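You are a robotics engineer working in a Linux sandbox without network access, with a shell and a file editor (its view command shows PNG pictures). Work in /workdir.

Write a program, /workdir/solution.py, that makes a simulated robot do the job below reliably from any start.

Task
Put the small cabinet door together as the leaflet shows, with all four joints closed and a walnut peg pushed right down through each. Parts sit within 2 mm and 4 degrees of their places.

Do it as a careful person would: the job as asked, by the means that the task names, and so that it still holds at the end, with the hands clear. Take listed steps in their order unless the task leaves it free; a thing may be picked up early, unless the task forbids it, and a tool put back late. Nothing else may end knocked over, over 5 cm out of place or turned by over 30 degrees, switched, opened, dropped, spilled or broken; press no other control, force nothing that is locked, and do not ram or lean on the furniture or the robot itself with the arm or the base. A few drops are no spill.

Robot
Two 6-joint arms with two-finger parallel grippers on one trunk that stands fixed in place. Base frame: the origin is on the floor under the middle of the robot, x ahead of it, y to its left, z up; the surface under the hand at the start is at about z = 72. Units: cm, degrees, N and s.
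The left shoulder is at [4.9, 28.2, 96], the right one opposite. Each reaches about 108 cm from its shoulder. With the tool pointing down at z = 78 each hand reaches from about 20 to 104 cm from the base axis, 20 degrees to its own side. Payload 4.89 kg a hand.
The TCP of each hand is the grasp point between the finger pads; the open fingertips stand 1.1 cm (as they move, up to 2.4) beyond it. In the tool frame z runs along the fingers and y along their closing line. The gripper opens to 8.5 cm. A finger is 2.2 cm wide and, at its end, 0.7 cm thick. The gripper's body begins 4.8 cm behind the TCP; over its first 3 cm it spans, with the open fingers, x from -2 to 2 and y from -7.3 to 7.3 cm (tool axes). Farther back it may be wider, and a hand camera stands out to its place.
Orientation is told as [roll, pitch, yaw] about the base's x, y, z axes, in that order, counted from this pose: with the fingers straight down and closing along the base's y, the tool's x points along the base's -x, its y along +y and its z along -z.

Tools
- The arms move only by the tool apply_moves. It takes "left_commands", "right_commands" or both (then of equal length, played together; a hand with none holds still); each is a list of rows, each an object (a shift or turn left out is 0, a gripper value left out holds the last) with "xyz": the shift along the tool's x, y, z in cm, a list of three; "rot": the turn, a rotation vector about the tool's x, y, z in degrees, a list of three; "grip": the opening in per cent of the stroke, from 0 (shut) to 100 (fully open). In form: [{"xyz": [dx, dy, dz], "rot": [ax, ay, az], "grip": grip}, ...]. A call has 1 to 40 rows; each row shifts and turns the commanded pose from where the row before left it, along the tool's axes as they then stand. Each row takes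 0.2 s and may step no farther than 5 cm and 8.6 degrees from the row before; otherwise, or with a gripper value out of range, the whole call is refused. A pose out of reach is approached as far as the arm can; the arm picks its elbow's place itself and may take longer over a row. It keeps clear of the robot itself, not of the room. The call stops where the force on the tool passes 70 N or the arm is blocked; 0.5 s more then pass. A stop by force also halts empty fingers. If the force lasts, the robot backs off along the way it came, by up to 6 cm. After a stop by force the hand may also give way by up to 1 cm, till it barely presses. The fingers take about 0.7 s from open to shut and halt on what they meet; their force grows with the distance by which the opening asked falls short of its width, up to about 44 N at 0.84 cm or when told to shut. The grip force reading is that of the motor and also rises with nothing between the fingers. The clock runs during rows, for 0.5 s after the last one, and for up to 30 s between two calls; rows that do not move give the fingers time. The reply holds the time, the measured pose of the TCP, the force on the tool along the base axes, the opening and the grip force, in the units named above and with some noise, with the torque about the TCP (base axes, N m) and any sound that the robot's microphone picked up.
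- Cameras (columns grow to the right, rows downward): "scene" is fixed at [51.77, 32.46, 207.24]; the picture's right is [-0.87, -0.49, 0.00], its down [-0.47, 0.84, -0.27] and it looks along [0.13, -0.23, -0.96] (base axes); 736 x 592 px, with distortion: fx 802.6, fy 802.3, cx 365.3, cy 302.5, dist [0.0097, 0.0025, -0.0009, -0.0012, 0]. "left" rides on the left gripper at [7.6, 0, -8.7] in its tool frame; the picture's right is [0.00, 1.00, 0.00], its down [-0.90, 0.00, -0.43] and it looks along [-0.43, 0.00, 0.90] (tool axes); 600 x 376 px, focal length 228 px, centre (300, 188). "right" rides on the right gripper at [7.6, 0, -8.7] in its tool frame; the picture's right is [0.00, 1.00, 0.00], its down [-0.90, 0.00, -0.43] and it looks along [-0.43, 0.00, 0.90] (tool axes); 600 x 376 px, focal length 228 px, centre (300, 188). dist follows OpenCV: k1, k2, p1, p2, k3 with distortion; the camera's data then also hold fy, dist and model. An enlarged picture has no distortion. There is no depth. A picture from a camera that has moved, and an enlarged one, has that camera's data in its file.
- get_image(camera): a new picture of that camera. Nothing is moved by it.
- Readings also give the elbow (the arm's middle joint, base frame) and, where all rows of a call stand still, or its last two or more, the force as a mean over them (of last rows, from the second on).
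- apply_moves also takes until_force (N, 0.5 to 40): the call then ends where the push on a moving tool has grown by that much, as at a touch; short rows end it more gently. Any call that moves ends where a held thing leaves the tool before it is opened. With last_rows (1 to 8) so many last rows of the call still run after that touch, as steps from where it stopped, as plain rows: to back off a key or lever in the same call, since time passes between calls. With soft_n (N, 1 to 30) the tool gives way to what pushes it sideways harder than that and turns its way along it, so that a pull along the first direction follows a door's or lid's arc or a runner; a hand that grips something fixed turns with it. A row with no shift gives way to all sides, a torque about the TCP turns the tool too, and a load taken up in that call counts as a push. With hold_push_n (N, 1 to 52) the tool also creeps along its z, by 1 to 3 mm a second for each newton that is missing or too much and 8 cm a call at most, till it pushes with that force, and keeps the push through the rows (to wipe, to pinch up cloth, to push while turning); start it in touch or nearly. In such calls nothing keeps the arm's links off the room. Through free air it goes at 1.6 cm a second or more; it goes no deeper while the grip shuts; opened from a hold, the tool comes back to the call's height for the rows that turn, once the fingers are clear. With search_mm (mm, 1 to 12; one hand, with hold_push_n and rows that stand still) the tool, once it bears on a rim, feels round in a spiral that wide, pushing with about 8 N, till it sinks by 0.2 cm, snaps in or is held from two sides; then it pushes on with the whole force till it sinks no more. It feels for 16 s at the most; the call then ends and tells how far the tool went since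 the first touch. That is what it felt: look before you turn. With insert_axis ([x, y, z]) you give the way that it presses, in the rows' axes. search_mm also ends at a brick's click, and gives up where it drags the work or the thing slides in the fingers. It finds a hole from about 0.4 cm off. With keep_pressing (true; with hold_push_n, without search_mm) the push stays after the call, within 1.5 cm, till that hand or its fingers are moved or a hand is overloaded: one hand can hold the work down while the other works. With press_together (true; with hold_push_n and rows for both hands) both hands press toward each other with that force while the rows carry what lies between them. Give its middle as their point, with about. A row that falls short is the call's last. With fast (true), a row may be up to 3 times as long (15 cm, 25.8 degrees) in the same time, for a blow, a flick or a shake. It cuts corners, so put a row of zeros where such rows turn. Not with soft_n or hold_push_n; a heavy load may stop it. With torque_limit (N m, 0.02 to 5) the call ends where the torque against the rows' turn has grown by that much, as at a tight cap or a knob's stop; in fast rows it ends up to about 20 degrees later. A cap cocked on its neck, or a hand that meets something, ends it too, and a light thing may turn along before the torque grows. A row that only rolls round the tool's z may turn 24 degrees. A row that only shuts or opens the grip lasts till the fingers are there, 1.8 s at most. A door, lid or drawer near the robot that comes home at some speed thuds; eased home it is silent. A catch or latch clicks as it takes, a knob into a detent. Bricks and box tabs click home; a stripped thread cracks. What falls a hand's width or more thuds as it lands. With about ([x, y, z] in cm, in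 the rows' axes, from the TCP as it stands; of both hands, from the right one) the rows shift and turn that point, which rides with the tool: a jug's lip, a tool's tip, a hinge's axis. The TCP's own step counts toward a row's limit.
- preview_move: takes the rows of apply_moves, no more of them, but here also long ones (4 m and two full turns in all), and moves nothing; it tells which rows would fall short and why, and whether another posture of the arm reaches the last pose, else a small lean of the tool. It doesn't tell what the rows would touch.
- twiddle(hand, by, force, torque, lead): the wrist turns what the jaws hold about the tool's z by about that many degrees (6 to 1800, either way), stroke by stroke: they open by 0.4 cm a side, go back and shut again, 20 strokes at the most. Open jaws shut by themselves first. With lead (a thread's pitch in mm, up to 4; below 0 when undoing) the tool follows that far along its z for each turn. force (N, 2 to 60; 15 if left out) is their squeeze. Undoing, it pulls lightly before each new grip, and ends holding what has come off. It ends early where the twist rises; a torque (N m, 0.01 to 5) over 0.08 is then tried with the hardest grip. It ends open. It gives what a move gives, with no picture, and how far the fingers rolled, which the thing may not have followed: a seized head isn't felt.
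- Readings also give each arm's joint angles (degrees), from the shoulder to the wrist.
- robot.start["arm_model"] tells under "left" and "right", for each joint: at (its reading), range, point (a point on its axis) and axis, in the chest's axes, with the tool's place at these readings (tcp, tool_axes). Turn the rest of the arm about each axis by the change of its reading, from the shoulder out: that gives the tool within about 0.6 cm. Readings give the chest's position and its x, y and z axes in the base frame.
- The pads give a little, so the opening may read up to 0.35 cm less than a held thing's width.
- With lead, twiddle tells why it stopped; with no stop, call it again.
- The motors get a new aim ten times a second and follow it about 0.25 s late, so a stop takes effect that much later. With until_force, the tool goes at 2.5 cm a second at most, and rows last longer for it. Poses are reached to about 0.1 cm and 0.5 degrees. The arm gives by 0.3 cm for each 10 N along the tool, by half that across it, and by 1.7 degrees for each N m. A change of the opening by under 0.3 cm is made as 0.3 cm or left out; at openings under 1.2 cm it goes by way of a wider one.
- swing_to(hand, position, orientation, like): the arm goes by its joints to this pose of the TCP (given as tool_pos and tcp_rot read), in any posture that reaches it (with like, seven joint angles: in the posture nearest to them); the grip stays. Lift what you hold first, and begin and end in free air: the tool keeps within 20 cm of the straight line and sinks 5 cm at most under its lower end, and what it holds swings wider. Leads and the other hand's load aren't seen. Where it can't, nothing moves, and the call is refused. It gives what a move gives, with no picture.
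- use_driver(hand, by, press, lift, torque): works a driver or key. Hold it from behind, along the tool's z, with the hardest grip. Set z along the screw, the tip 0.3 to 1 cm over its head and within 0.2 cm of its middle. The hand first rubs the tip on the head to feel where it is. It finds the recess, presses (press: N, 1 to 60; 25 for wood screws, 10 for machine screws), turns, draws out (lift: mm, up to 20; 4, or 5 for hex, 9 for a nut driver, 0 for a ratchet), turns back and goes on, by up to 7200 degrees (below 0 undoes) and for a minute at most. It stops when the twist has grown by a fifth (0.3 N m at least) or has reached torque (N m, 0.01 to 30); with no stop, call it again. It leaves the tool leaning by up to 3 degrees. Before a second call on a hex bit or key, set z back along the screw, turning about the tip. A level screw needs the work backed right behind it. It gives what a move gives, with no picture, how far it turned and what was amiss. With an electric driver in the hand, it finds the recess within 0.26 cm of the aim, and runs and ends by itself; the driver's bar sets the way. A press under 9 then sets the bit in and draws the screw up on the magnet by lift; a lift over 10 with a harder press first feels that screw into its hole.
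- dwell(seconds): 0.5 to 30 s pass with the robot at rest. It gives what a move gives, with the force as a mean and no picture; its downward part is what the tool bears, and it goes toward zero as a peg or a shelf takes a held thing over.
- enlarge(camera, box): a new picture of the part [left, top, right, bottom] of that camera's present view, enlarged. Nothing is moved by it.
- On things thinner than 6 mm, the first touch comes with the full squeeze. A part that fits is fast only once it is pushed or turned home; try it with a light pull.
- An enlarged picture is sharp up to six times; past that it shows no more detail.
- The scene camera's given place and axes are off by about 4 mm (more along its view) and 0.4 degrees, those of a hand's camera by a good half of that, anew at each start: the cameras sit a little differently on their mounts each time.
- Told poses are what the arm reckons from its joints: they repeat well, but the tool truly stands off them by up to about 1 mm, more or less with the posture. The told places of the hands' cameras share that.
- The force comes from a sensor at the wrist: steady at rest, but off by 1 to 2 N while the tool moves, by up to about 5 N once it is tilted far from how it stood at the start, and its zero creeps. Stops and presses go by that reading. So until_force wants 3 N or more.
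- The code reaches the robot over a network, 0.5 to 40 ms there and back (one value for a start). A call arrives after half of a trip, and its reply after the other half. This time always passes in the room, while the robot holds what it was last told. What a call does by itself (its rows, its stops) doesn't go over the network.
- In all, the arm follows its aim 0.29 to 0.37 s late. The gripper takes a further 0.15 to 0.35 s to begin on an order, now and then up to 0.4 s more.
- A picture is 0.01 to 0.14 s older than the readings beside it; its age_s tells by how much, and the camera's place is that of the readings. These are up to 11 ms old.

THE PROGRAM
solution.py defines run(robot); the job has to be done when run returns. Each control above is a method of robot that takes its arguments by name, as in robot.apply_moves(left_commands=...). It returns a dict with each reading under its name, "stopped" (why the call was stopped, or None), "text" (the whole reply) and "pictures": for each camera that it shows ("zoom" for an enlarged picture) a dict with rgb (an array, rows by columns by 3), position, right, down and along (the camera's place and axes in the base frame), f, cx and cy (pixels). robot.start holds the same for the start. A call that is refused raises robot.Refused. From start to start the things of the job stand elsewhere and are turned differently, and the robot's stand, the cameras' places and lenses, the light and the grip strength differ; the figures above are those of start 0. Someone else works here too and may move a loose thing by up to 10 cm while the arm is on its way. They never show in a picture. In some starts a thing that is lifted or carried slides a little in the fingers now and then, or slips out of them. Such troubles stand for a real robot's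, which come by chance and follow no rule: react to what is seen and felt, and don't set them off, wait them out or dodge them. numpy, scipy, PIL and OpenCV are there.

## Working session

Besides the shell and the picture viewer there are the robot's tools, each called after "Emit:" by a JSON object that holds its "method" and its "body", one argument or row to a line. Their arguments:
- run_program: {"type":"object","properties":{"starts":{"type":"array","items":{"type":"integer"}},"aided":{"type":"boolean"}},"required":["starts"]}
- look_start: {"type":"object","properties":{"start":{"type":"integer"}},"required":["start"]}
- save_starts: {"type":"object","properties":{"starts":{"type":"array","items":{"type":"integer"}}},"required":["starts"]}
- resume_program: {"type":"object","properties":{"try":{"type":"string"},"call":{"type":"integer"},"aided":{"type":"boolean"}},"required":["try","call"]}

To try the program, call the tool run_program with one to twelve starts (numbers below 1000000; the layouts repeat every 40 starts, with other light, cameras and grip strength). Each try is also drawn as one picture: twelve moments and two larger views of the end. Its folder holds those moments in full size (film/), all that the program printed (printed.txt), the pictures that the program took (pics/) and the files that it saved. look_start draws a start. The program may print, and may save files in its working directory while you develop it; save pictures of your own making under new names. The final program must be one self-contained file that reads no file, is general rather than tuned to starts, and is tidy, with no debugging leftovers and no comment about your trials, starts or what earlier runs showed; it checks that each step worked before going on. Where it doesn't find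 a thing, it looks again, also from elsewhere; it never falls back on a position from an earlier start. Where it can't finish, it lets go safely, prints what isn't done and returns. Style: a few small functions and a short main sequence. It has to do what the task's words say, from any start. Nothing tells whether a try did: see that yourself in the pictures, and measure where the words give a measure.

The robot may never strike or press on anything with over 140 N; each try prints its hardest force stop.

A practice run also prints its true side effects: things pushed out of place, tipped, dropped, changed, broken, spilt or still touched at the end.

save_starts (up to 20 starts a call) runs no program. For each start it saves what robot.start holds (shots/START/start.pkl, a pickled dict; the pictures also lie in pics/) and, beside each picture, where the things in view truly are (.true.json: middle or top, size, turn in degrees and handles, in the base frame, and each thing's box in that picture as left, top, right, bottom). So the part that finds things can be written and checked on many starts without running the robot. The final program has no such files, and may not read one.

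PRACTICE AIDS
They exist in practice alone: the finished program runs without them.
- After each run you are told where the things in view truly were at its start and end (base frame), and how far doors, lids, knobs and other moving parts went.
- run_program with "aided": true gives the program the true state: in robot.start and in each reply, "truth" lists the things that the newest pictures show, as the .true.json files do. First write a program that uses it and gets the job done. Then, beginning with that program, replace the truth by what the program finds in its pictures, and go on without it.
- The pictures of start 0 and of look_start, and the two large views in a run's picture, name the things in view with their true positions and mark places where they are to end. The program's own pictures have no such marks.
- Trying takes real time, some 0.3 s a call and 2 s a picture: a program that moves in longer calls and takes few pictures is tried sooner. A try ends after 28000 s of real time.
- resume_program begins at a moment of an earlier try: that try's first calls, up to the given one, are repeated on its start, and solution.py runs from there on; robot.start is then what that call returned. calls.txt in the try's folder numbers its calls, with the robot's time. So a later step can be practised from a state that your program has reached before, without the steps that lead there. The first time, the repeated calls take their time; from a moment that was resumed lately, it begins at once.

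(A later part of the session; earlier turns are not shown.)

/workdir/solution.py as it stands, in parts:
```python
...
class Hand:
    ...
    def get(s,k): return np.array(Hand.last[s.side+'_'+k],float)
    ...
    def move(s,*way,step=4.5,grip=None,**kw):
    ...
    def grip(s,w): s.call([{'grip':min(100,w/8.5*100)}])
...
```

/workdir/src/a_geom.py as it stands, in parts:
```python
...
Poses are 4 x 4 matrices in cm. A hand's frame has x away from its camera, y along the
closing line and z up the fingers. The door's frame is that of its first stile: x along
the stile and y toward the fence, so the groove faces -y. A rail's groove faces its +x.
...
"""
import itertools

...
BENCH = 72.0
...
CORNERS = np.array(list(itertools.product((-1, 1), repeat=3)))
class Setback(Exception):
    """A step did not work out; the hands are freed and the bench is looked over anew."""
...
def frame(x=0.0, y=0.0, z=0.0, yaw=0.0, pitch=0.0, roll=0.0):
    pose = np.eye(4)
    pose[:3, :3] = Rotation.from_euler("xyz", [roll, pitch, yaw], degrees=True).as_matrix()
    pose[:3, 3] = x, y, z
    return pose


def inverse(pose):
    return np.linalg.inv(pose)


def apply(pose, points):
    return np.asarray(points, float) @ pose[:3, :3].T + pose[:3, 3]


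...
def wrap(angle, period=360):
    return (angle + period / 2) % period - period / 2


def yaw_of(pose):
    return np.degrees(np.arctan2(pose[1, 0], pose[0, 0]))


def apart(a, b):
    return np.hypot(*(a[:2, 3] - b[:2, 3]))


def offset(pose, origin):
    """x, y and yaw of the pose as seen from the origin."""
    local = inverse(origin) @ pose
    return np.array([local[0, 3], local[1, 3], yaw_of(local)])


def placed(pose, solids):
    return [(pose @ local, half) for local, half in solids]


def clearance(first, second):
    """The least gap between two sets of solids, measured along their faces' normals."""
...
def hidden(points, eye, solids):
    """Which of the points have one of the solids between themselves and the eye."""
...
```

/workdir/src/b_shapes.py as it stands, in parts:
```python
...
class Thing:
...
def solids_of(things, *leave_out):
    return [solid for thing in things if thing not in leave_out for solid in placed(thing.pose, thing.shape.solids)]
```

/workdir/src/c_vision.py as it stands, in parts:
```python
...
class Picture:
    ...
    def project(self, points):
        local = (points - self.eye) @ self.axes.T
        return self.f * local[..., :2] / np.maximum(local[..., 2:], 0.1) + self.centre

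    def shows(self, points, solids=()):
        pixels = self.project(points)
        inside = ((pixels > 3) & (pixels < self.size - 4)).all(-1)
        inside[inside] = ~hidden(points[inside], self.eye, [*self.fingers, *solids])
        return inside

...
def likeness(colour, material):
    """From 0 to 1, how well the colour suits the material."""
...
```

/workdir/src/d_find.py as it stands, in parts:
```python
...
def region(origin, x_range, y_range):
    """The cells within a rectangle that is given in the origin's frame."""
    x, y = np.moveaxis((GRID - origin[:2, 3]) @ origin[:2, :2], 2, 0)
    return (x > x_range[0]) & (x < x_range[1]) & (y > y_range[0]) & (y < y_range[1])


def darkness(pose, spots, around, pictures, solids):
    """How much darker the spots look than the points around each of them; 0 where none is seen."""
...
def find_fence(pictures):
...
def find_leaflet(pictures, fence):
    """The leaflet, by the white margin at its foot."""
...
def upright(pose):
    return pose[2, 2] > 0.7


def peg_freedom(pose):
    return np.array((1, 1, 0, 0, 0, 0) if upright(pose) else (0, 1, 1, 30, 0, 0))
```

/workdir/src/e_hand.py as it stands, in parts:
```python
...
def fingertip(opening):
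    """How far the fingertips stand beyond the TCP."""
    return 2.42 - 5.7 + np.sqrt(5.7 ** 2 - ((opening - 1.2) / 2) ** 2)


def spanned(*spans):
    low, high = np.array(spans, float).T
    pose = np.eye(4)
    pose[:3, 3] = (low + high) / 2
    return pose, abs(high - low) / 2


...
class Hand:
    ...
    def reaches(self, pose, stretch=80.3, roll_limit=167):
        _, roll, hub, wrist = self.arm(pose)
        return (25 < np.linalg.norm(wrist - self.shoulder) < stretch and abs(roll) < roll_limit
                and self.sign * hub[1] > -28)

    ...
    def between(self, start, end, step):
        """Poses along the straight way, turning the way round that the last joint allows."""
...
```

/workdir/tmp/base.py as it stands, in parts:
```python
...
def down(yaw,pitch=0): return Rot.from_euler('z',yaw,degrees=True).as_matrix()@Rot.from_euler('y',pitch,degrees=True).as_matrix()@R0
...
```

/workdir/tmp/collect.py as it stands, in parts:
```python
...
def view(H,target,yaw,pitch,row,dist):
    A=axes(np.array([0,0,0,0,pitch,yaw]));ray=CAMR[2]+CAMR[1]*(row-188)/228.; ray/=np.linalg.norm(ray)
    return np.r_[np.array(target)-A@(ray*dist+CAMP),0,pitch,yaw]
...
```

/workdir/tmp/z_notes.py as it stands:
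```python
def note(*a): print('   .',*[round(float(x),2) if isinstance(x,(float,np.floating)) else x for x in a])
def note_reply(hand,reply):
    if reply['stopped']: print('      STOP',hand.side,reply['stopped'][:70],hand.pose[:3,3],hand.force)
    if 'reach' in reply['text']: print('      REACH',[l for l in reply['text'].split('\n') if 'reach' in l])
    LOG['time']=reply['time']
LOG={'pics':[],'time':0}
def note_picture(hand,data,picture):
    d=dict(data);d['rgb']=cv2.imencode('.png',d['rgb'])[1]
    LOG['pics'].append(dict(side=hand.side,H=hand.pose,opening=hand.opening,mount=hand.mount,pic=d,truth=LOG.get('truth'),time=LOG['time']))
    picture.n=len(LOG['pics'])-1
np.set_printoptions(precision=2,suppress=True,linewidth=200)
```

```bash
cd /workdir; cat > src/f_bench.py <<'EOF'
# ---------------------------------------------------------------- the bench, and getting about over it

TOP = spanned((0, 200), (-150, 150), (0, BENCH))
WALL_AND_SHELF = [spanned((-90, 90), (39, 60), (0, 90)), spanned((-52, 52), (21, 40), (55, 70)),
                  spanned((-52, 52), (31, 40), (43, 55))]
STEEP = ((0, 17), (0, 28), (-15, 36), (-25, 46))        # the hand's pitch, and the lean of its gaze
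SLANTED = ((0, 40), (-15, 45))


class Bench:
    def __init__(self, robot):
        self.hands = [Hand(robot, "left"), Hand(robot, "right")]
        self.fence = self.leaflet = None
        self.loose = []             # parts, pegs and the peg block
        self.door = []              # the parts that are fitted, in their order
        self.pegs = {}              # the pegs that are set, by joint

    def things(self):
        fixed = [thing for thing in (self.fence, self.leaflet) if thing]
        return fixed + self.door + list(self.pegs.values()) + self.loose

    def obstacles(self, *leave_out):
        solids = [TOP] + solids_of(self.things(), *leave_out)
        if self.leaflet:
            solids += placed(self.fence.pose, WALL_AND_SHELF)
            solids += [(pose, half + 0.7) for pose, half in solids_of([self.leaflet])]
        return solids

    def at_fence(self):
        """The place of the first stile."""
        return frame(z=0.9 - FENCE.half[2]) @ self.fence.pose @ frame(y=-FENCE.half[1] - STILE.half[1])

    def origin(self):
        return self.door[0].pose if self.door else self.at_fence()


def raised(pose, height):
    return frame(z=max(0, height - pose[2, 3])) @ pose


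def way_is_free(hand, way, obstacles):
    poses = [pose for a, b in zip(way, way[1:]) for pose in [a] + hand.between(a, b, 2.0)]
    if not all(hand.reaches(pose, 81.2, 174) for pose in poses[1:]):
        return False
    load = solids_of([hand.load]) if hand.load else []
    return clearance([s for pose in poses for s in hand.solids(pose, hand.opening) + placed(pose, load)],
                     obstacles) > 1.2


def travel(bench, hand, goal):
    """Go to the goal by the lowest free way, and feel the way down to it. Returns whether it met something."""
    for other in bench.hands:
        if other is not hand and bench.leaflet and goal is not hand.rest and apart(other.pose, other.rest) > 1:
            travel(bench, other, other.rest)
    obstacles = bench.obstacles()
    for out, back, height in itertools.product((0, 16), (0, 16), (76, 78, 80, 82, 85, 89, 95)):
        start, end = raised(hand.pose, height), raised(goal, height)
        way = [start] + [frame(x=-d) @ p for d, p in ((out, start), (back, end)) if d] + [end]
        if way_is_free(hand, way, obstacles):
            if hand.move(*way):
                raise Setback("the hand was stopped on its way")
            return end[2, 3] > goal[2, 3] and hand.move(goal, step=0.3, until_force=5)
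    raise Setback("there is no free way for the hand")


def fits(hand, pose, opening, obstacles, margin):
    return hand.reaches(pose) and clearance(hand.solids(pose, opening), obstacles) > margin


def viewpoint(bench, hand, target, yaw, distance, gazes=STEEP, turns=(0, 30, -30, 60, -60, 100, -100, 140, -140, 180)):
    """A pose from which the hand's camera sees the target, facing as near to the yaw as it can."""
    obstacles = bench.obstacles()
    for turn, (pitch, lean) in itertools.product(turns, gazes):
        eye = frame(*target, yaw + turn, -lean) @ frame(z=distance, pitch=lean + pitch)
        pose = eye @ frame(*-CAMERA)
        if fits(hand, pose, WIDE, obstacles, 1.6) and not hidden([target], eye[:3, 3], solids_of([bench.leaflet]))[0]:
            return pose
    return None


def look(bench, hand, pose, points=None):
    if pose is None:
        raise Setback("there is no place to look from")
    travel(bench, hand, pose)
    hand.grip(WIDE)
    return hand.picture(points)


def outline(things, margin):
    return np.vstack([apply(thing.pose, CORNERS * (thing.shape.half + margin)) for thing in things])


def survey(bench):
    """Find everything that is loose, from above and, once the fence is known, from closer by as well."""
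    pictures = []
    for hand in bench.hands:
        pictures += [look(bench, hand, frame(57, 20 * hand.sign, 109)),
                     look(bench, hand, frame(68, 20 * hand.sign, 107, pitch=-25))]
        for spot in ((-30, -16), (-24, 6), (-4, -8)) if bench.leaflet else ():
            target = apply(bench.fence.pose, (spot[0] * hand.sign, spot[1], 0))
            pose = viewpoint(bench, hand, target, hand.arm(frame(*target))[0], 36, STEEP[1:], (0, 30, -30))
            pictures += [look(bench, hand, pose)] if pose is not None else []
    fence = find_fence(pictures)
    leaflet = fence and find_leaflet(pictures, fence)
    if not leaflet:
        raise Setback("the fence or the leaflet is not to be seen")
    bench.fence, bench.leaflet, bench.loose = fence, leaflet, []
    track_door(bench, pictures)
    allowed = region(fence.pose, (-59, 59), (-34, 34))
    for shape in [slot.shape for slot in SLOTS[len(bench.door):]] + [PANEL] + [PEG] * (4 - len(bench.pegs)):
        finder = find_peg if shape is PEG else functools.partial(find_part, shape)
        thing = finder(pictures, bench.things(), allowed)
        bench.loose += [thing] if thing else []
    note_survey(bench)


def is_there(thing, pictures, solids):
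    """Whether the thing's material shows out to its ends."""
    half = thing.shape.solids[0][1]
    spots = [(0, 0, -0.9), (0, 0, 0), (0, 0, 0.9)] if thing.shape is PEG else CORNERS[1::2] * (half - (0.5, 0.5, 0))
    points, values = apply(thing.pose, spots), []
    for picture in pictures:
        values += list(likeness(picture.at(points), thing.shape.material)[picture.shows(points, solids)])
    note('there', thing.shape.name, np.array(values))
    return len(values) > 1 and np.mean(np.array(values) > 0.3) > 0.7


def track(bench, thing, pictures, doubt):
    """Bring the thing's pose up to date. Returns whether it is about where it was thought to be."""
    solids = solids_of(bench.things(), thing)
    freedom = peg_freedom(thing.pose) if thing.shape is PEG else FLAT * (1, 1, 1, 1, 1, 6 / thing.shape.half.max())
    pose, support = fit(thing.shape, thing.pose, pictures, doubt * freedom, solids)
    note('track', thing.shape.name, support, offset(pose, thing.pose))
    if support < 0.4 or not is_there(Thing(thing.shape, pose), pictures, solids):
        return False
    thing.pose = pose
    return True


def track_door(bench, pictures):
    """Follow the fitted parts; one that has left its place counts as loose again, and so do the later ones."""
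    for index, part in enumerate(bench.door):
        if not track(bench, part, pictures, 0.2):
            del bench.door[index:]
            return False
    return True


def calibrate(bench, hand):
    """Find how the camera sits on its mount from four views of one part, with the wrist turned all round."""
    parts = [thing for thing in bench.loose if thing.shape in (STILE, PANEL, BLOCK)]
    for part in sorted(parts, key=lambda p: apart(p.pose, hand.rest) - 25 * (p.shape is STILE)):
        over = frame(*part.pose[:2, 3], 87, hand.arm(frame(*part.pose[:3, 3]))[0])
        stations = [over @ frame(yaw=turn) @ frame(1, side) for turn, side in ((135, 4), (45, -4), (-45, 4), (-135, -4))]
        if all(fits(hand, pose, WIDE, bench.obstacles(), 1.6) for pose in stations):
            views = [(look(bench, hand, pose, outline([part], 1.5)), hand.pose) for pose in stations]
            hand.mount = mount_correction(part, views, solids_of(bench.things(), part))
            return
    raise Setback("there is no part to check the camera on")


def mount_correction(part, views, solids):
    corners = CORNERS[1::2] * part.shape.solids[0][1]
    seen = []
    for picture, _ in views:
        pose = fit(part.shape, part.pose, [picture], 0.4 * FLAT, solids)[0]
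        pose, support = fit(part.shape, pose, [picture], (0.15, 0.15, 0.3, 0.5, 0.5, 0.5), solids)
        note('view', support, (inverse(part.pose) @ pose)[:3, 3])
        seen.append(picture.project(apply(pose, corners)))

    def mount(values):
        return frame(*CAMERA) @ frame(*values[:6]) @ frame(*-CAMERA)

    def misfit(values):
        pose = part.pose @ frame(values[6], values[7], 0, values[8])
        errors = [picture.project(apply(hand @ inverse(hand @ mount(values)) @ pose, corners)) - pixels
                  for (picture, hand), pixels in zip(views, seen)]
        return np.r_[np.ravel(errors), values[:6]]

    result = least_squares(misfit, np.zeros(9), loss="soft_l1")
    note('mount', result.x, np.sqrt(np.mean(result.fun[:-6] ** 2)))
    if np.sqrt(np.mean(result.fun[:-6] ** 2)) > 1.5:
        raise Setback("the views of the %s do not agree" % part.shape.name)
    return mount(result.x)


EOF
cat > src/g_handle.py <<'EOF'
# ---------------------------------------------------------------- picking and placing

Grasp = collections.namedtuple("Grasp", "cost pose width opening")      # pose: the hand's, in the thing's frame


def part_grasps(shape):
    """Grasps across the part's width: deep, upright and in the middle at best."""
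    width, length = sorted(2 * shape.solids[0][1][:2])
    spots = [0] + [side * share * (length / 2 - 1.2) for share in (0.4, 0.8) for side in (-1, 1)]
    depths = [(0.35, 2.0, 0), (0.35, 0.9, 1)] + [(0.85, 0.6, 2), (1.25, 1.2, 4), (1.25, 0.5, 5)] * (shape is not PANEL)
    for spot, turn, pitch, (height, play, cost) in itertools.product(spots, (0, 180), (0, -12, 12, -25, 25), depths):
        tips = frame(spot, 0, height - 0.9 + 1.1 * abs(np.sin(np.radians(pitch))) * (height < 0.5 or 0.5), turn, pitch)
        yield Grasp(cost + 0.4 * abs(spot) + abs(pitch) / 8 + (pitch > 0),
                    frame(yaw=90 * (shape is RAIL)) @ tips @ frame(z=fingertip(width)), width, width + play)


def peg_grasps(pose):
    """Grasps by the peg's top. One that lies is taken aslant, so that a quarter turn stands it up."""
    lift = frame(z=fingertip(0.95))
    if upright(pose):
        return [Grasp(abs(pitch) / 8 + (opening < 3), frame(0, 0, 0.4, turn, pitch) @ lift, 0.95, opening)
                for turn in range(0, 360, 30) for pitch in (0, -12, -25) for opening in (3.0, 1.8)]
    return [Grasp(65 - pitch, frame(roll=end, yaw=0) @ frame(-0.36, 0, 0.9, pitch=pitch) @ frame(x=1.1) @ lift, 0.95, 2.6)
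            for end in (0, 180) for pitch in (65, 58)]


def strain(hand, pose):
    """A small cost for a long reach and a twisted wrist."""
    return np.linalg.norm(pose[:3, 3] - hand.shoulder) / 25 + (hand.arm(pose)[1] / 140) ** 2


def holds(bench, thing):
    """The ways (cost, hand, grasp) to take the thing where it is, the best first."""
    obstacles = bench.obstacles(thing)
    grasps = peg_grasps(thing.pose) if thing.shape is PEG else part_grasps(thing.shape)
    ways = [(grasp.cost + strain(hand, thing.pose @ grasp.pose), hand, grasp)
            for grasp, hand in itertools.product(grasps, bench.hands)
            if fits(hand, thing.pose @ grasp.pose, grasp.opening, obstacles, 0.08 + 0.05 * grasp.opening / grasp.width)]
    return sorted(ways, key=lambda way: way[0])


def plan(bench, thing, goals, ways):
    """The best (hand, grasp, goal) to bring the thing to one of the goals, or None."""
    obstacles = bench.obstacles(thing)
    choices = [(cost + strain(hand, goal @ grasp.pose), hand, grasp, goal)
               for (cost, hand, grasp), goal in itertools.product(ways, goals)]
    for _, hand, grasp, goal in sorted(choices, key=lambda choice: choice[0]):
        if fits(hand, goal @ grasp.pose, grasp.width + RELEASE, obstacles, 0.1):
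            return hand, grasp, goal
    return None


RELEASE = 0.6


def find_again(bench, hand, thing, yaw):
    """Look closely at the thing from where it is about to be taken."""
    pose = viewpoint(bench, hand, thing.pose[:3, 3], yaw, 16 + 0.6 * thing.shape.half.max())
    if not track(bench, thing, [look(bench, hand, pose, outline([thing], 1.5))], 0.25):
        raise Setback("the %s is not where it was" % thing.shape.name)


def settle(hand, goal):
    for _ in range(2):
        miss = inverse(goal) @ hand.pose
        if np.linalg.norm(miss[:3, 3]) > 0.05 or abs(miss[:3, :3] - np.eye(3)).max() > 0.005:
            hand.move(goal, until_force=5)
    note('settled', (inverse(goal) @ hand.pose)[:3, 3], offset(hand.pose, goal)[2])


def take(bench, hand, thing, grasp):
    goal = thing.pose @ grasp.pose
    hand.grip(grasp.opening)
    if travel(bench, hand, goal) and hand.pose[2, 3] > goal[2, 3] + 0.25:
        raise Setback("the fingers met something on the way to the %s" % thing.shape.name)
    settle(hand, goal)
    hand.grip(0)
    note('took', thing.shape.name, hand.opening)
    if abs(hand.opening - grasp.width + 0.1) > 0.3:
        hand.grip(grasp.opening)
        raise Setback("the fingers missed the %s" % thing.shape.name)
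    miss = inverse(goal) @ hand.pose
    centred = goal @ frame(y=miss[1, 3], yaw=yaw_of(miss)) @ inverse(grasp.pose)
    hand.load = Thing(thing.shape, inverse(hand.pose) @ centred)
    bench.loose.remove(thing)


def check_load(hand):
    if hand.opening < 2 * hand.load.shape.half.take([0, 1]).min() - 0.45:
        name, hand.load = hand.load.shape.name, None
        raise Setback("the %s slipped out of the fingers" % name)


def let_go(bench, hand, thing):
    """Open the fingers and enter the thing where it has been left."""
    pose = hand.pose @ hand.load.pose
    thing.pose, hand.load = frame(*pose[:2, 3], BENCH + thing.shape.half[2], yaw_of(pose)), None
    bench.loose.append(thing)
    hand.grip(hand.opening + RELEASE)


def carry(bench, thing, hand, grasp, goal):
    note('CARRY', thing.shape.name, hand.side, 'cost', grasp.cost, thing.pose[:2, 3], '->', goal[:2, 3])
    find_again(bench, hand, thing, yaw_of(thing.pose @ grasp.pose))
    take(bench, hand, thing, grasp)
    travel(bench, hand, frame(z=0.03) @ goal @ inverse(hand.load.pose))
    check_load(hand)
    let_go(bench, hand, thing)


WORKSPACE = spanned((-15, 15), (-18, 2), (-1, 3))


def free_spots(bench, thing):
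    """Poses on the bare bench, clear of the door's place and of other things, the nearest first."""
    taken = solids_of(bench.things(), thing) + placed(bench.at_fence(), [WORKSPACE])
    spots = [frame(*apply(bench.at_fence(), (x, y, 0))[:2], BENCH + thing.shape.half[2], yaw_of(thing.pose) + turn)
             for x in range(-45, 46, 3) for y in range(-27, 1, 3) for turn in (0, 30, -30, 60, -60, 90)]
    spots.sort(key=lambda spot: apart(spot, thing.pose) + abs(offset(spot, thing.pose)[2]) / 20)
    for margin, spot in itertools.product((3.2, 2.2), spots):
        corners = apply(inverse(bench.fence.pose) @ spot, CORNERS * thing.shape.half)
        if (corners[:, 1].min() > -32.5 and apart(spot, thing.pose) > 4
                and any(hand.reaches(frame(*spot[:3, 3], 0), 76) for hand in bench.hands)
                and clearance(placed(spot, thing.shape.solids), taken) > margin):
            yield spot


def set_aside(bench, thing):
    """Move the thing to a free spot; where the fingers cannot get at it, move its nearest neighbour instead."""
    movable = [other for other in bench.loose if other.shape is not BLOCK]
    for other in sorted(movable, key=lambda t: clearance(solids_of([t]), solids_of([thing])) - (t is thing))[:3]:
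        ways = holds(bench, other)
        for spot in itertools.islice(free_spots(bench, other), 60 * bool(ways)):
            goals = [spot @ frame(yaw=turn) for turn in (range(0, 360, 30) if other.shape is PEG else (0, 180))]
            choice = plan(bench, other, goals, ways[:24])
            if choice:
                return carry(bench, other, *choice)
    raise Setback("the %s cannot be moved" % thing.shape.name)


def plan_for(bench, thing, goals):
    """A plan to bring the thing to one of the goals; it is set down in the open first if need be."""
    for _ in range(4):
        choice = plan(bench, thing, goals, [way for way in holds(bench, thing) if way[2].cost < 6]
                      if upright(thing.pose) else [])
        if choice:
            return choice
        set_aside(bench, thing)
    raise Setback("no way is found to bring the %s to its place" % thing.shape.name)


EOF
cat > src/h_door.py <<'EOF'
# ---------------------------------------------------------------- the door

# A part is put down `entry` cm short of its place, slid in the fingers until `held` cm short, then pushed home.
Slot = collections.namedtuple("Slot", "name shape pose entry held")
SLOTS = [Slot("first stile", STILE, frame(), 3.0, None),
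         Slot("left rail", RAIL, frame(-9.6, -4), 3.8, -0.3),
         Slot("right rail", RAIL, frame(9.6, -4, yaw=180), 3.8, -0.3),
         Slot("panel", PANEL, frame(0, -4), 9.0, 2.7),
         Slot("second stile", STILE, frame(0, -8, yaw=180), 3.9, 1.75)]
JOINTS = [(stile, hole) for stile in (0, 4) for hole in STILE_HOLES]
DOOR_AREA = spanned((-14.5, 14.5), (-12.5, 1.7), (-1, 3))


def place_of(bench, slot, short=0.0):
    return bench.origin() @ frame(y=-short) @ slot.pose


def misplacement(bench, slot, part):
    """How far the part is to the side of its place, short of it, and turned."""
    x, y, yaw = offset(part.pose, bench.origin()) - offset(slot.pose, np.eye(4))
    return x, -y, wrap(yaw, 180 if slot.shape is PANEL else 360)


def in_lane(bench, slot, part):
    side, short, turn = misplacement(bench, slot, part)
    return abs(side) < 1.5 and -0.5 < short < slot.entry + 1.5 and abs(turn) < 8


def clear_way(bench, slot, part):
    """Set aside whatever lies where the door will be, or in the lane by which the part goes in."""
    half = slot.shape.half + (2.7 if slot.shape is RAIL else 1.5, 3.0, 1)
    way = placed(bench.origin(), [DOOR_AREA]) + [(place_of(bench, slot, slot.entry), half)]
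    for _ in range(12):
        blockers = [thing for thing in bench.loose if thing is not part and thing.shape is not BLOCK
                    and clearance(solids_of([thing]), way) < 0]
        if not blockers:
            return
        set_aside(bench, min(blockers, key=lambda thing: thing.shape is not PEG))


def groove_darkness(rail, picture, solids):
    return darkness(rail, [(1.9, y, 0.1) for y in (-1.6, -0.8, 0, 0.8, 1.6)], [(0, 0, 0.5), (0, 0, -0.7)],
                    [picture], solids)


def find_groove(bench, rail):
    """Look at a rail's sides and turn its pose so that the groove faces +x."""
    for _ in range(2):
        seen = {}
        for turn in (0, 180):
            yaw = yaw_of(rail.pose) + turn + 180
            views = [(hand, viewpoint(bench, hand, rail.pose[:3, 3], yaw, 20, SLANTED, (0, 25, -25, 45, -45)))
                     for hand in sorted(bench.hands, key=lambda hand: apart(hand.rest, rail.pose))]
            for hand, pose in [view for view in views if view[1] is not None][:1]:
                picture = look(bench, hand, pose, outline([rail], 1.5))
                if not track(bench, rail, [picture], 0.25):
                    raise Setback("the rail is not where it was")
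                seen[turn] = groove_darkness(rail.pose @ frame(yaw=turn), picture, solids_of(bench.things(), rail))
        note('groove', seen)
        lead = seen.get(0, 0.15) - seen.get(180, 0.15)
        if abs(lead) > 0.12:
            rail.pose = rail.pose @ frame(yaw=180 * (lead < 0))
            return
        set_aside(bench, rail)
    raise Setback("the rail's groove is not to be seen")


def inspect(bench, hand, part=None):
    """Look at the door, and at the part that lies before it."""
    things = bench.door + [part] * bool(part)
    points = outline(things + [Thing(STILE, bench.origin())], 1.2)
    target = (points.min(0) + points.max(0)) / 2
    picture = look(bench, hand, viewpoint(bench, hand, target, yaw_of(bench.origin()) + 90, 24), points)
    if not track_door(bench, [picture]) or part and not track(bench, part, [picture], 0.3):
        raise Setback("a part of the door is not where it was")
    note_door(bench, part)
    return picture


def nearest_hand(bench, pose):
    return min(bench.hands, key=lambda hand: apart(hand.rest, pose))


def slide_in(bench, slot, part):
    """Line the part up with its joints and slide it into them along the bench."""
    twins = [frame(yaw=turn) for turn in ((0, 180) if slot.shape is PANEL else (0,))]
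    twin = min(twins, key=lambda t: abs(offset(part.pose, place_of(bench, slot) @ t)[2]))
    ways = [way for way in holds(bench, part) if abs(way[2].pose[:2, 3]).max() < 1.3]
    choice = plan(bench, part, [place_of(bench, slot, slot.held) @ twin], ways)
    if not choice:
        raise Setback("the fingers cannot get at the %s" % slot.name)
    hand, grasp, _ = choice
    inspect(bench, hand, part)
    take(bench, hand, part, grasp)
    entry, near, end = (place_of(bench, slot, short) @ twin @ inverse(hand.load.pose)
                        for short in (slot.entry, slot.entry - 0.8, slot.held))
    hand.move(entry, step=0.4, until_force=25)
    hand.move(near, step=0.4, until_force=5)
    settle(hand, near)
    hand.move(end, step=0.15, until_force=12)
    note('slid', slot.name, hand.side, grasp.cost, (inverse(end) @ hand.pose)[:3, 3], hand.force)
    check_load(hand)
    let_go(bench, hand, part)


def push(bench, slot, part, side=0.0):
    """Push the part toward the fence with the sides of the fingers, until it stops."""
    opening = 0.0 if slot.shape is RAIL or side else 8.0
    rear = bench.origin() @ frame(*offset(part.pose, bench.origin())[:2]) @ frame(side, -slot.shape.half[1])
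    distance = misplacement(bench, slot, part)[1] - offset(bench.origin(), bench.at_fence())[1] + 0.6
    for pitch, hand in itertools.product((0, -10, -20), sorted(bench.hands, key=lambda h: apart(h.rest, rear))):
        start, end = (rear @ frame(0, y - 1.1, -0.6 - pitch / 55, 90, pitch) @ frame(z=fingertip(opening))
                      for y in (-0.8, distance))
        if fits(hand, start, opening, bench.obstacles(), 0.2) and hand.reaches(end):
            hand.move(raised(hand.pose, 80))
            hand.grip(opening)
            if travel(bench, hand, start):
                raise Setback("the fingers met something behind the %s" % slot.name)
            hand.move(end, step=0.12, until_force=14)
            moved = min(offset(hand.pose, start)[0] - 0.8, misplacement(bench, slot, part)[1])
            note('pushed', slot.name, hand.side, pitch, offset(hand.pose, end), hand.force)
            part.pose = bench.origin() @ frame(y=max(moved, 0)) @ inverse(bench.origin()) @ part.pose
            hand.move(hand.pose @ frame(x=-0.7))
            return hand
    raise Setback("the fingers cannot get behind the %s" % slot.name)


def seated(bench, slot, part):
    side, short, turn = misplacement(bench, slot, part)
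    if slot is SLOTS[0]:
        return len(bench.door) > 1 or abs(offset(part.pose, bench.at_fence())[1:] / (0.25, 1.5)).max() < 1
    return np.hypot(side, short) < (0.19 if slot.shape is PANEL else 0.1) and abs(turn) < (2 if slot.shape is RAIL else 0.7)


def close_joints(bench, hand):
    """Push until all parts so far are seen to sit in their places."""
    for attempt in range(4):
        inspect(bench, hand)
        unseated = [(slot, part) for slot, part in zip(SLOTS, bench.door) if not seated(bench, slot, part)]
        if not unseated:
            return
        if len(bench.door) == len(SLOTS):
            turn = misplacement(bench, SLOTS[-1], bench.door[-1])[2]
            hand = push(bench, SLOTS[-1], bench.door[-1], -9.6 * np.sign(turn) * (attempt > 0))
        else:
            hand = push(bench, *unseated[0])
    if not bench.pegs:
        bench.door.pop()
    raise Setback("the %s does not go home" % unseated[0][0].name)


def choose(bench, shape, place):
    things = [thing for thing in bench.loose if thing.shape is shape]
    if not things:
        raise Setback("no loose %s is to be seen" % shape.name)
    return min(things, key=lambda thing: apart(thing.pose, place) + 100 * (not upright(thing.pose)))


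def fit_part(bench, slot):
    note('SLOT', slot.name, LOG['time'])
    part = choose(bench, slot.shape, place_of(bench, slot, slot.entry))
    clear_way(bench, slot, part)
    if slot.shape is RAIL:
        find_groove(bench, part)
    if not in_lane(bench, slot, part):
        entry = place_of(bench, slot, slot.entry)
        carry(bench, part, *plan_for(bench, part, [entry] + [entry @ frame(yaw=180)] * (slot.shape is PANEL)))
    hand = nearest_hand(bench, part.pose)
    if slot.held is None:
        inspect(bench, hand, part)
    else:
        slide_in(bench, slot, part)
        if misplacement(bench, slot, part)[1] > slot.held + 0.6:
            raise Setback("the %s does not enter" % slot.name)
    if slot.shape is not RAIL:
        hand = push(bench, slot, part)
    bench.loose.remove(part)
    bench.door.append(part)
    close_joints(bench, hand)


EOF
cat > src/i_pegs.py <<'EOF'
# ---------------------------------------------------------------- the pegs

def peg_place(bench, joint):
    """The pose of a peg that is pushed right down through the joint."""
    stile, hole = JOINTS[joint]
    return frame(*apply(bench.door[stile].pose, hole)[:2], BENCH + PEG.half[2])


def aim_peg(bench, hand, joint, goal):
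    """See the held peg and the hole in one picture; return the hand's pose with the peg right down in the hole."""
    stile = bench.door[JOINTS[joint][0]]
    held = hand.pose @ hand.load.pose
    picture = hand.picture(np.vstack([outline([Thing(PEG, held)], 0.8), outline([Thing(PEG, goal)], (2.5, 2.5, 0))]))
    held, support = fit(PEG, held, [picture], (0.15, 0.08, 0.02, 0.3, 0.3, 0))
    note('held', support, (inverse(hand.pose @ hand.load.pose) @ held)[:3, 3])
    if support < 0.5:
        held, support = fit(PEG, held, [picture], (0.4, 0.08, 0.4, 0.5, 8, 0))
        note('slid peg', support, (inverse(hand.pose @ hand.load.pose) @ held)[:3, 3])
    hand.load.pose = inverse(hand.pose) @ held
    pose, support = fit(STILE, stile.pose, [picture], (0.1, 0.1, 0, 0, 0, 0.1),
                        solids_of(bench.things() + [Thing(PEG, held)], stile))
    note('hole', support, offset(pose, stile.pose))
    return frame(*apply(pose, JOINTS[joint][1])[:2], goal[2, 3], yaw_of(held)) @ inverse(hand.load.pose)


def sink_peg(hand, down):
    """Lower the peg into its hole by feel. Returns whether it got through the tenon."""
    hand.move(frame(z=2.2) @ down, until_force=5)
    settle(hand, frame(z=2.2) @ down)
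    hand.move(down, step=0.1, until_force=6)
    note('sunk', hand.pose[:3, 3] - down[:3, 3], hand.force)
    if 0.3 < hand.pose[2, 3] - down[2, 3] < 1.5:
        hand.move(down, step=0.1, until_force=22)
        note('sunk harder', hand.pose[:3, 3] - down[:3, 3], hand.force)
    return hand.pose[2, 3] - down[2, 3] < 0.6


def press_peg(bench, hand, joint):
    """Press on the peg's top with shut fingers. Returns whether it is felt to be right down."""
    top = frame(z=PEG.half[2]) @ peg_place(bench, joint)
    top[:3, :3] = hand.pose[:3, :3]
    touch = top @ frame(z=fingertip(0))
    hand.move(frame(z=3) @ touch)
    hand.grip(0)
    hand.move(frame(z=-0.6) @ touch, step=0.12, until_force=12)
    height = hand.pose[2, 3] - touch[2, 3]
    note('pressed', height, hand.force)
    hand.move(frame(z=2) @ touch)
    return abs(height) < 0.3


def set_peg(bench, joint):
    note('PEG', joint, LOG['time'])
    place = peg_place(bench, joint)
    peg = choose(bench, PEG, place)
    hand, grasp, goal = plan_for(bench, peg, [place @ frame(yaw=turn) for turn in range(0, 360, 30)])
    find_again(bench, hand, peg, yaw_of(peg.pose @ grasp.pose))
    take(bench, hand, peg, grasp)
    goal = goal @ frame(yaw=-yaw_of(hand.load.pose))
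    hand.load.pose = hand.load.pose @ frame(yaw=-yaw_of(hand.load.pose))
    for _ in range(3):
        travel(bench, hand, goal @ frame(1.3, 0, 3.1) @ inverse(hand.load.pose))
        check_load(hand)
        if sink_peg(hand, aim_peg(bench, hand, joint, goal)):
            break
    else:
        raise Setback("a peg does not enter its hole")
    check_load(hand)
    let_go(bench, hand, peg)
    bench.loose.remove(peg)
    bench.pegs[joint] = peg
    if not press_peg(bench, hand, joint):
        raise Setback("a peg is not right down")


EOF
cat > src/j_main.py <<'EOF'
# ---------------------------------------------------------------- the job

def free_hands(bench):
    """Put down whatever is held and lift the hands off the bench."""
    for hand in bench.hands:
        if hand.load and hand.opening > 0.5:
            low = (hand.pose @ hand.load.pose)[2, 3] - hand.load.shape.half[2] - BENCH
            hand.move(frame(z=-low) @ hand.pose, step=0.3, until_force=5)
            hand.grip(hand.opening + RELEASE)
        hand.load = None
        hand.move(raised(hand.pose, 83))


def build(bench):
    if not all(hand.mount is not None for hand in bench.hands):
        survey(bench)
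        for hand in bench.hands:
            if hand.mount is None:
                calibrate(bench, hand)
    survey(bench)
    while len(bench.door) < len(SLOTS):
        fit_part(bench, SLOTS[len(bench.door)])
    for joint in range(len(JOINTS)):
        if joint not in bench.pegs:
            set_peg(bench, joint)
    close_joints(bench, nearest_hand(bench, bench.origin()))


def run(robot):
    bench = Bench(robot)
    for _ in range(ATTEMPTS):
        try:
            build(bench)
            print("The door is together and pegged.")
            break
        except Setback as setback:
            print("Setback:", setback)
            free_hands(bench)
    for hand in bench.hands:
        travel(bench, hand, hand.rest)
ATTEMPTS=4
EOF
sed -i 's/^import itertools/import collections\nimport functools\nimport itertools/' src/a_geom.py
cat >> tmp/z_notes.py <<'EOF'
NAMES={'stile':'stile','rail':'rail','panel':'panel','peg':'walnut','peg block':'block'}
def true_error(t):
    T=[o for o in LOG.get('all',{}).values() if NAMES.get(t.shape.name,'?') in o['name']]
    if not T: return ''
    o=min(T,key=lambda o:np.hypot(*(o['centre'][:2]-t.pose[:2,3])))
    return np.r_[t.pose[:3,3]-o['centre'],wrap(yaw_of(t.pose)-o['yaw'],360 if t.shape is STILE else 180)*(t.shape is not PEG)]
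def note_survey(bench):
    print('SURVEY fence',bench.fence.pose[:2,3],round(yaw_of(bench.fence.pose),2),'leaflet',offset(bench.leaflet.pose,bench.fence.pose))
    for t in bench.loose: print('     ',t.shape.name,t.pose[:3,3],round(yaw_of(t.pose)),true_error(t))
    LOG['all']={}
def note_door(bench,part):
    print('   DOOR',offset(bench.origin(),bench.at_fence()),*[np.array(misplacement(bench,s,p)) for s,p in zip(SLOTS,bench.door+[part]*bool(part))][(1 if bench.door else 0):])
class Spy:
    def __init__(s,r): s.r=r;s.start=r.start;s.Refused=r.Refused
    def __getattr__(s,k):
        def f(**kw):
            out=getattr(s.r,k)(**kw)
            if k=='enlarge' and 'truth' in out:
                LOG['truth']=out['truth'];LOG.setdefault('all',{}).update({(o['name'],tuple(o['centre'])):o for o in out['truth']})
            return out
        return f
EOF
cat > tmp/z_wrap.py <<'EOF'
_run=run
def run(robot):
    import pickle,time
    t=time.process_time()
    try: _run(Spy(robot))
    finally:
        print('cpu',time.process_time()-t,'pictures',len(LOG['pics']),'time',LOG['time'])
        pickle.dump(LOG['pics'],open('data.pkl','wb'))
EOF
cat > tmp/mk.sh <<'EOF'
#!/bin/bash
cd /workdir; cat src/*.py tmp/z_notes.py "$@" tmp/z_wrap.py > solution.py; python3 -m pyflakes solution.py 2>/dev/null | head; python3 -c "import solution"; rm -rf __pycache__
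EOF
chmod +x tmp/mk.sh
cat > tmp/x_cal.py <<'EOF'
def build(bench):
    survey(bench)
    for hand in bench.hands: calibrate(bench,hand)
    survey(bench)
    for hand in bench.hands:
        for x in (-8,8):
            for yaw in (-40,40):
                p=viewpoint(bench,hand,apply(bench.fence.pose,(x,0,0)),yaw_of(bench.fence.pose)+90+yaw,20,SLANTED,(0,))
                if p is not None and x*hand.sign<0: look(bench,hand,p,apply(bench.fence.pose,CORNERS*(7,3,1)+(x,0,0)))
    import pickle;pickle.dump(bench.fence.pose,open('fence.pkl','wb'))
ATTEMPTS=2
EOF
tmp/mk.sh tmp/x_cal.py
```

```text
(no output)
```

Emit:
{"method": "run_program", "body": {
  "starts": [13,17,1],
  "aided": true
}}

```text
start 13: the program ran to its end; ended at 142 s after 60 calls; force stops 0; side effects: none; picture: runs/011_start13/film.png
truly, at the start (base frame, cm): door stile middle [78.1, 2.3, 72.9], turned -90.0 degrees; door rail middle [69.0, 6.9, 72.9], turned -27.0 degrees; door rail middle [64.0, 35.2, 72.9], turned -23.0 degrees; raised panel middle [80.2, 21.1, 72.9], turned 170.0 degrees; door stile middle [65.1, -24.1, 72.9], turned 108.0 degrees; walnut peg middle [87.8, -15.1, 73.6], turned -94.0 degrees; walnut peg middle [88.8, -24.0, 73.6], turned -10.0 degrees; walnut peg middle [81.3, -35.3, 73.6], turned 179.0 degrees; walnut peg middle [70.1, -40.3, 73.6], turned 111.0 degrees; peg block middle [76.0, -28.0, 72.9], turned -90.0 degrees
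truly, at the end (base frame, cm): door stile middle [78.1, 2.3, 72.9], turned -90.0 degrees; door rail middle [69.0, 6.9, 72.9], turned -27.0 degrees; door rail middle [64.0, 35.2, 72.9], turned -23.0 degrees; raised panel middle [80.2, 21.1, 72.9], turned 170.0 degrees; door stile middle [65.1, -24.1, 72.9], turned 108.0 degrees; walnut peg middle [87.8, -15.1, 73.6], turned -94.0 degrees; walnut peg middle [88.8, -24.0, 73.6], turned -10.0 degrees; walnut peg middle [81.3, -35.3, 73.6], turned 179.0 degrees; walnut peg middle [70.1, -40.3, 73.6], turned 111.0 degrees; peg block middle [76.0, -28.0, 72.9], turned -90.0 degrees
   . fence 0.89 0.55
   . leaflet 0.43 0.5
   . stile 0.95 0.79
   . rail 0.97 0.84
   . rail 0.93 0.66
   . panel 0.95 0.73
   . stile 0.94 0.6
   . peg block 0.86 0.81
   . peg 0.9 0.0 0.5 0.92
   . peg 0.83 0.0 0.5 0.79
   . peg 0.75 0.0 0.43 0.86
   . peg 0.7 0.0 0.39 0.79
SURVEY fence [82.1   0.29] -90.13 leaflet [15.38 14.45  6.74]
      stile [ 65.26 -24.05  72.9 ] 108 [ 0.16  0.05  0.   -0.02]
      rail [63.7  35.34 72.9 ] 157 [-0.3   0.14  0.    0.46]
      rail [69.06  7.08 72.9 ] 153 [0.06 0.18 0.   0.43]
      panel [80.04 21.36 72.9 ] 171 [-0.16  0.26  0.    0.56]
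      stile [78.27  2.52 72.9 ] -90 [ 0.17  0.22  0.   -0.22]
      peg block [ 76.15 -27.94  72.9 ] 90 [0.15 0.06 0.   0.21]
      peg [ 70.21 -40.36  73.6 ] 0 [ 0.11 -0.06  0.    0.  ]
      peg [ 81.66 -35.45  73.6 ] 0 [ 0.36 -0.15  0.    0.  ]
      peg [ 89.12 -23.97  73.6 ] 0 [0.32 0.03 0.   0.  ]
      peg [ 88.1  -14.98  73.6 ] 0 [ 0.3   0.12  0.   -0.  ]
   . view 0.81 [ 0.32 -0.08  0.05]
   . view 0.72 [ 0.21 -0.31 -0.19]
   . view 0.79 [-0.04 -0.11  0.02]
   . view 0.81 [ 0.12  0.14 -0.13]
   . mount [ 0.33 -0.23  0.13 -0.07  0.3   0.43  0.15 -0.1   0.09] 0.32
   . view 0.85 [0.01 0.26 0.24]
   . view 0.86 [0.09 0.11 0.03]
   . view 0.93 [-0.03  0.06  0.21]
   . view 0.84 [-0.13  0.22  0.16]
   . mount [ 0.03 -0.22 -0.12  0.31  0.27  0.26 -0.01  0.17  0.18] 0.29
   . fence 0.92 0.72
   . leaflet 0.49 0.77
   . stile 0.94 0.71
   . rail 0.96 0.67
   . rail 0.94 0.7
   . panel 0.97 0.83
   . stile 0.94 0.75
   . peg block 0.8 0.82
   . peg 0.84 0.0 0.38 0.8
   . peg 0.81 0.0 0.38 0.85
   . peg 0.76 0.0 0.38 0.7
   . peg 0.7 0.0 0.37 0.66
SURVEY fence [81.78  0.22] -89.92 leaflet [15.2  14.23  6.65]
      stile [78.05  2.48 72.9 ] -90 [-0.05  0.18  0.    0.01]
      rail [63.86 35.39 72.9 ] 158 [-0.14  0.19  0.    1.09]
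      rail [68.95  7.19 72.9 ] 154 [-0.05  0.29  0.    0.57]
      panel [80.16 21.42 72.9 ] 171 [-0.04  0.32  0.    0.73]
      stile [ 65.12 -24.04  72.9 ] 108 [0.02 0.06 0.   0.12]
      peg block [ 75.97 -27.95  72.9 ] 90 [-0.03  0.05  0.    0.38]
      peg [ 70.18 -40.33  73.6 ] 0 [ 0.08 -0.03  0.    0.  ]
      peg [ 81.37 -35.31  73.6 ] 0 [ 0.07 -0.01  0.    0.  ]
      peg [ 88.78 -23.83  73.6 ] 0 [-0.02  0.17  0.    0.  ]
      peg [ 88.01 -14.89  73.6 ] 0 [ 0.21  0.21  0.   -0.  ]
The door is together and pegged.
cpu 20.084535405 pictures 26 time 142.2

start 17: the program ran to its end; ended at 139 s after 56 calls; force stops 0; side effects: none; picture: runs/011_start17/film.png
truly, at the start (base frame, cm): door stile middle [78.9, 20.0, 72.9], turned 50.0 degrees; door rail middle [91.1, 15.9, 72.9], turned -123.0 degrees; door rail middle [71.3, 25.1, 72.9], turned 155.0 degrees; raised panel middle [110.2, 36.8, 72.9], turned 25.0 degrees; door stile middle [53.0, 1.9, 72.9], turned 65.0 degrees; walnut peg middle [80.6, 4.4, 73.6], turned 119.0 degrees; walnut peg middle [85.1, 4.5, 73.6], turned -178.0 degrees; walnut peg middle [77.3, -1.2, 73.6], turned 10.0 degrees; walnut peg middle [75.2, -24.5, 73.6], turned -9.0 degrees; peg block middle [69.3, -9.9, 72.9], turned -135.0 degrees
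truly, at the end (base frame, cm): door stile middle [78.9, 20.0, 72.9], turned 50.0 degrees; door rail middle [91.1, 15.9, 72.9], turned -123.0 degrees; door rail middle [71.3, 25.1, 72.9], turned 155.0 degrees; raised panel middle [110.2, 36.8, 72.9], turned 25.0 degrees; door stile middle [53.0, 1.9, 72.9], turned 65.0 degrees; walnut peg middle [80.6, 4.4, 73.6], turned 119.0 degrees; walnut peg middle [85.1, 4.5, 73.6], turned -178.0 degrees; walnut peg middle [77.3, -1.2, 73.6], turned 10.0 degrees; walnut peg middle [75.2, -24.5, 73.6], turned -9.0 degrees
   . fence 0.77 0.96
   . leaflet 0.48 0.72
   . stile 0.9 0.81
   . rail 0.96 0.78
   . rail 0.88 0.83
   . peg block 0.83 0.83
   . stile 0.81 0.75
   . panel 0.77 0.94
   . peg 0.71 0.0 0.29 0.9
   . peg 0.63 0.0 0.29 0.77
   . peg 0.63 0.0 0.29 0.71
   . peg 0.53 0.0 0.24 0.75
SURVEY fence [93.33  5.97] -134.96 leaflet [-12.64   8.53  -1.69]
      stile [78.87 20.14 72.9 ] 50 [-0.03  0.14  0.    0.15]
      rail [71.22 25.3  72.9 ] 155 [-0.08  0.2   0.    0.04]
      rail [91.13 16.03 72.9 ] 58 [0.03 0.13 0.   0.52]
      peg block [69.28 -9.78 72.9 ] 45 [-0.02  0.12  0.    0.01]
      stile [53.03  2.03 72.9 ] 65 [ 0.03  0.13  0.   -0.45]
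      panel [110.21  37.19  72.9 ] 25 [ 0.01  0.39  0.   -0.46]
      peg [ 75.15 -24.44  73.6 ] 0 [-0.05  0.06  0.    0.  ]
      peg [77.38 -1.05 73.6 ] 0 [ 0.08  0.15  0.   -0.  ]
      peg [85.29  4.54 73.6 ] 0 [ 0.19  0.04  0.   -0.  ]
      peg [80.71  4.52 73.6 ] 0 [0.11 0.12 0.   0.  ]
   . view 0.72 [-0.23  0.06  0.19]
   . view 0.78 [-0.04  0.15  0.17]
   . view 0.86 [ 0.11 -0.04  0.19]
   . view 0.91 [-0.09 -0.18  0.22]
   . mount [-0.02 -0.13 -0.24 -0.15 -0.29  0.01 -0.06 -0.   -0.1 ] 0.17
   . view 0.83 [-0.19  0.06 -0.07]
   . view 0.89 [-0.15  0.04 -0.03]
   . view 0.92 [-0.19 -0.04 -0.07]
   . view 0.82 [-0.2  -0.03 -0.02]
   . mount [-0.02  0.01  0.05 -0.06  0.04 -0.02 -0.17  0.01 -0.22] 0.26
   . fence 0.84 0.91
   . leaflet 0.48 0.75
   . stile 0.92 0.75
   . rail 0.91 0.78
   . rail 0.87 0.77
   . panel 0.88 0.85
   . stile 0.8 0.7
   . peg block 0.83 0.79
   . peg 0.7 0.01 0.3 0.72
   . peg 0.66 0.01 0.3 0.82
   . peg 0.66 0.01 0.3 0.81
   . peg 0.64 0.01 0.3 0.75
SURVEY fence [93.31  5.88] -135.06 leaflet [-12.67   8.64  -1.73]
      stile [78.94 20.1  72.9 ] 50 [0.04 0.1  0.   0.05]
      rail [91.11 15.97 72.9 ] 57 [0.01 0.07 0.   0.45]
      rail [71.32 25.16 72.9 ] 155 [ 0.02  0.06  0.   -0.32]
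      panel [110.29  36.91  72.9 ] 24 [ 0.09  0.11  0.   -0.57]
      stile [52.98  2.   72.9 ] 65 [-0.02  0.1   0.   -0.46]
      peg block [69.23 -9.83 72.9 ] 45 [-0.07  0.07  0.   -0.12]
      peg [85.08  4.51 73.6 ] 0 [-0.02  0.01  0.   -0.  ]
      peg [80.6   4.43 73.6 ] 0 [-0.    0.03  0.    0.  ]
      peg [77.32 -1.12 73.6 ] 0 [ 0.02  0.08  0.   -0.  ]
      peg [ 75.11 -24.51  73.6 ] 0 [-0.09 -0.01  0.    0.  ]
The door is together and pegged.
cpu 19.792764274 pictures 24 time 138.8

start 1: the program ran to its end; ended at 149 s after 60 calls; force stops 0; side effects: none; picture: runs/011_start1/film.png
truly, at the start (base frame, cm): door stile middle [77.8, 25.8, 72.9], turned 96.0 degrees; door rail middle [64.4, -1.4, 72.9], turned 160.0 degrees; door rail middle [87.1, 31.6, 72.9], turned 0.0 degrees; raised panel middle [64.1, 12.5, 72.9], turned -23.0 degrees; door stile middle [64.5, -17.5, 72.9], turned -147.0 degrees; walnut peg middle [82.6, -3.5, 73.6], turned 148.0 degrees; walnut peg middle [91.4, -21.4, 73.6], turned -113.0 degrees; walnut peg middle [86.1, -22.7, 73.6], turned -108.0 degrees; walnut peg middle [87.5, -31.2, 73.6], turned -48.0 degrees; peg block middle [81.0, -23.0, 72.9], turned -90.0 degrees
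truly, at the end (base frame, cm): door stile middle [77.8, 25.8, 72.9], turned 96.0 degrees; door rail middle [64.4, -1.4, 72.9], turned 160.0 degrees; door rail middle [87.1, 31.6, 72.9], turned 0.0 degrees; raised panel middle [64.1, 12.5, 72.9], turned -23.0 degrees; door stile middle [64.5, -17.5, 72.9], turned -147.0 degrees; walnut peg middle [82.6, -3.5, 73.6], turned 148.0 degrees; walnut peg middle [91.4, -21.4, 73.6], turned -113.0 degrees; walnut peg middle [86.1, -22.7, 73.6], turned -108.0 degrees; walnut peg middle [87.5, -31.2, 73.6], turned -48.0 degrees
   . fence 0.73 0.74
   . leaflet 0.56 0.79
   . stile 0.88 0.76
   . rail 0.93 0.65
   . rail 0.82 0.8
   . panel 0.96 0.79
   . stile 0.79 0.78
   . peg block 0.92 0.85
   . peg 0.84 0.0 0.52 0.82
   . peg 0.77 0.0 0.52 0.84
   . peg 0.75 0.0 0.52 0.75
   . peg 0.7 0.0 0.31 0.77
SURVEY fence [86.47  5.22] -90.28 leaflet [-1.06 13.75 -3.45]
      stile [ 64.15 -17.19  72.9 ] -147 [-0.35  0.31  0.   -0.25]
      rail [63.9  -1.05 72.9 ] 160 [-0.5   0.35  0.    0.3 ]
      rail [86.88 31.69 72.9 ] 180 [-0.22  0.09  0.   -0.47]
      panel [63.8  12.68 72.9 ] 157 [-0.3   0.18  0.   -0.31]
      stile [77.52 25.89 72.9 ] 96 [-0.28  0.09  0.    0.08]
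      peg block [ 80.55 -22.7   72.9 ] 90 [-0.45  0.3   0.    0.13]
      peg [82.2  -3.13 73.6 ] 0 [-0.4   0.37  0.    0.  ]
      peg [ 91.02 -21.04  73.6 ] 0 [-0.38  0.36  0.   -0.  ]
      peg [ 87.11 -30.88  73.6 ] 0 [-0.39  0.32  0.    0.  ]
      peg [ 85.7 -22.4  73.6] 0 [-0.4  0.3  0.  -0. ]
   . view 0.9 [-0.49 -0.24 -0.1 ]
   . view 0.82 [-0.19  0.01 -0.04]
   . view 0.96 [ 0.05 -0.27  0.07]
   . view 0.96 [-0.23 -0.51 -0.  ]
   . mount [ 0.2  -0.18  0.03  0.08 -0.   -0.02 -0.22 -0.25  0.14] 0.31
   . view 0.87 [-0.05  0.69  0.17]
   . view 0.83 [0.29 0.25 0.23]
   . view 0.85 [-0.2   0.02  0.2 ]
   . view 0.77 [-0.54  0.48  0.16]
   . mount [ 0.13 -0.17 -0.25 -0.33 -0.42 -0.06 -0.11  0.35 -0.16] 0.3
   . fence 0.82 0.88
   . leaflet 0.62 0.82
   . stile 0.9 0.85
   . rail 0.95 0.83
   . rail 0.87 0.85
   . panel 0.98 0.87
   . stile 0.83 0.91
   . peg block 0.88 0.84
   . peg 0.83 0.0 0.4 0.72
   . peg 0.83 0.0 0.32 0.86
   . peg 0.81 0.0 0.28 0.83
   . peg 0.8 0.0 0.28 0.77
SURVEY fence [86.82  4.98] -90.08 leaflet [-1.   14.02 -3.8 ]
      stile [ 64.46 -17.44  72.9 ] -147 [-0.04  0.06  0.   -0.4 ]
      rail [64.37 -1.38 72.9 ] 160 [-0.03  0.02  0.    0.23]
      rail [87.16 31.54 72.9 ] 180 [ 0.06 -0.06  0.   -0.36]
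      panel [64.01 12.45 72.9 ] 157 [-0.09 -0.05  0.   -0.36]
      stile [77.77 25.73 72.9 ] 96 [-0.03 -0.07  0.    0.2 ]
      peg block [ 80.93 -22.98  72.9 ] 90 [-0.07  0.02  0.    0.06]
      peg [ 87.41 -31.19  73.6 ] 0 [-0.09  0.01  0.    0.  ]
      peg [ 91.45 -21.41  73.6 ] 0 [ 0.05 -0.01  0.   -0.  ]
      peg [82.62 -3.48 73.6 ] 0 [0.02 0.02 0.   0.  ]
      peg [ 86.05 -22.73  73.6 ] 0 [-0.05 -0.03  0.   -0.  ]
The door is together and pegged.
cpu 20.322978346 pictures 26 time 148.6
```

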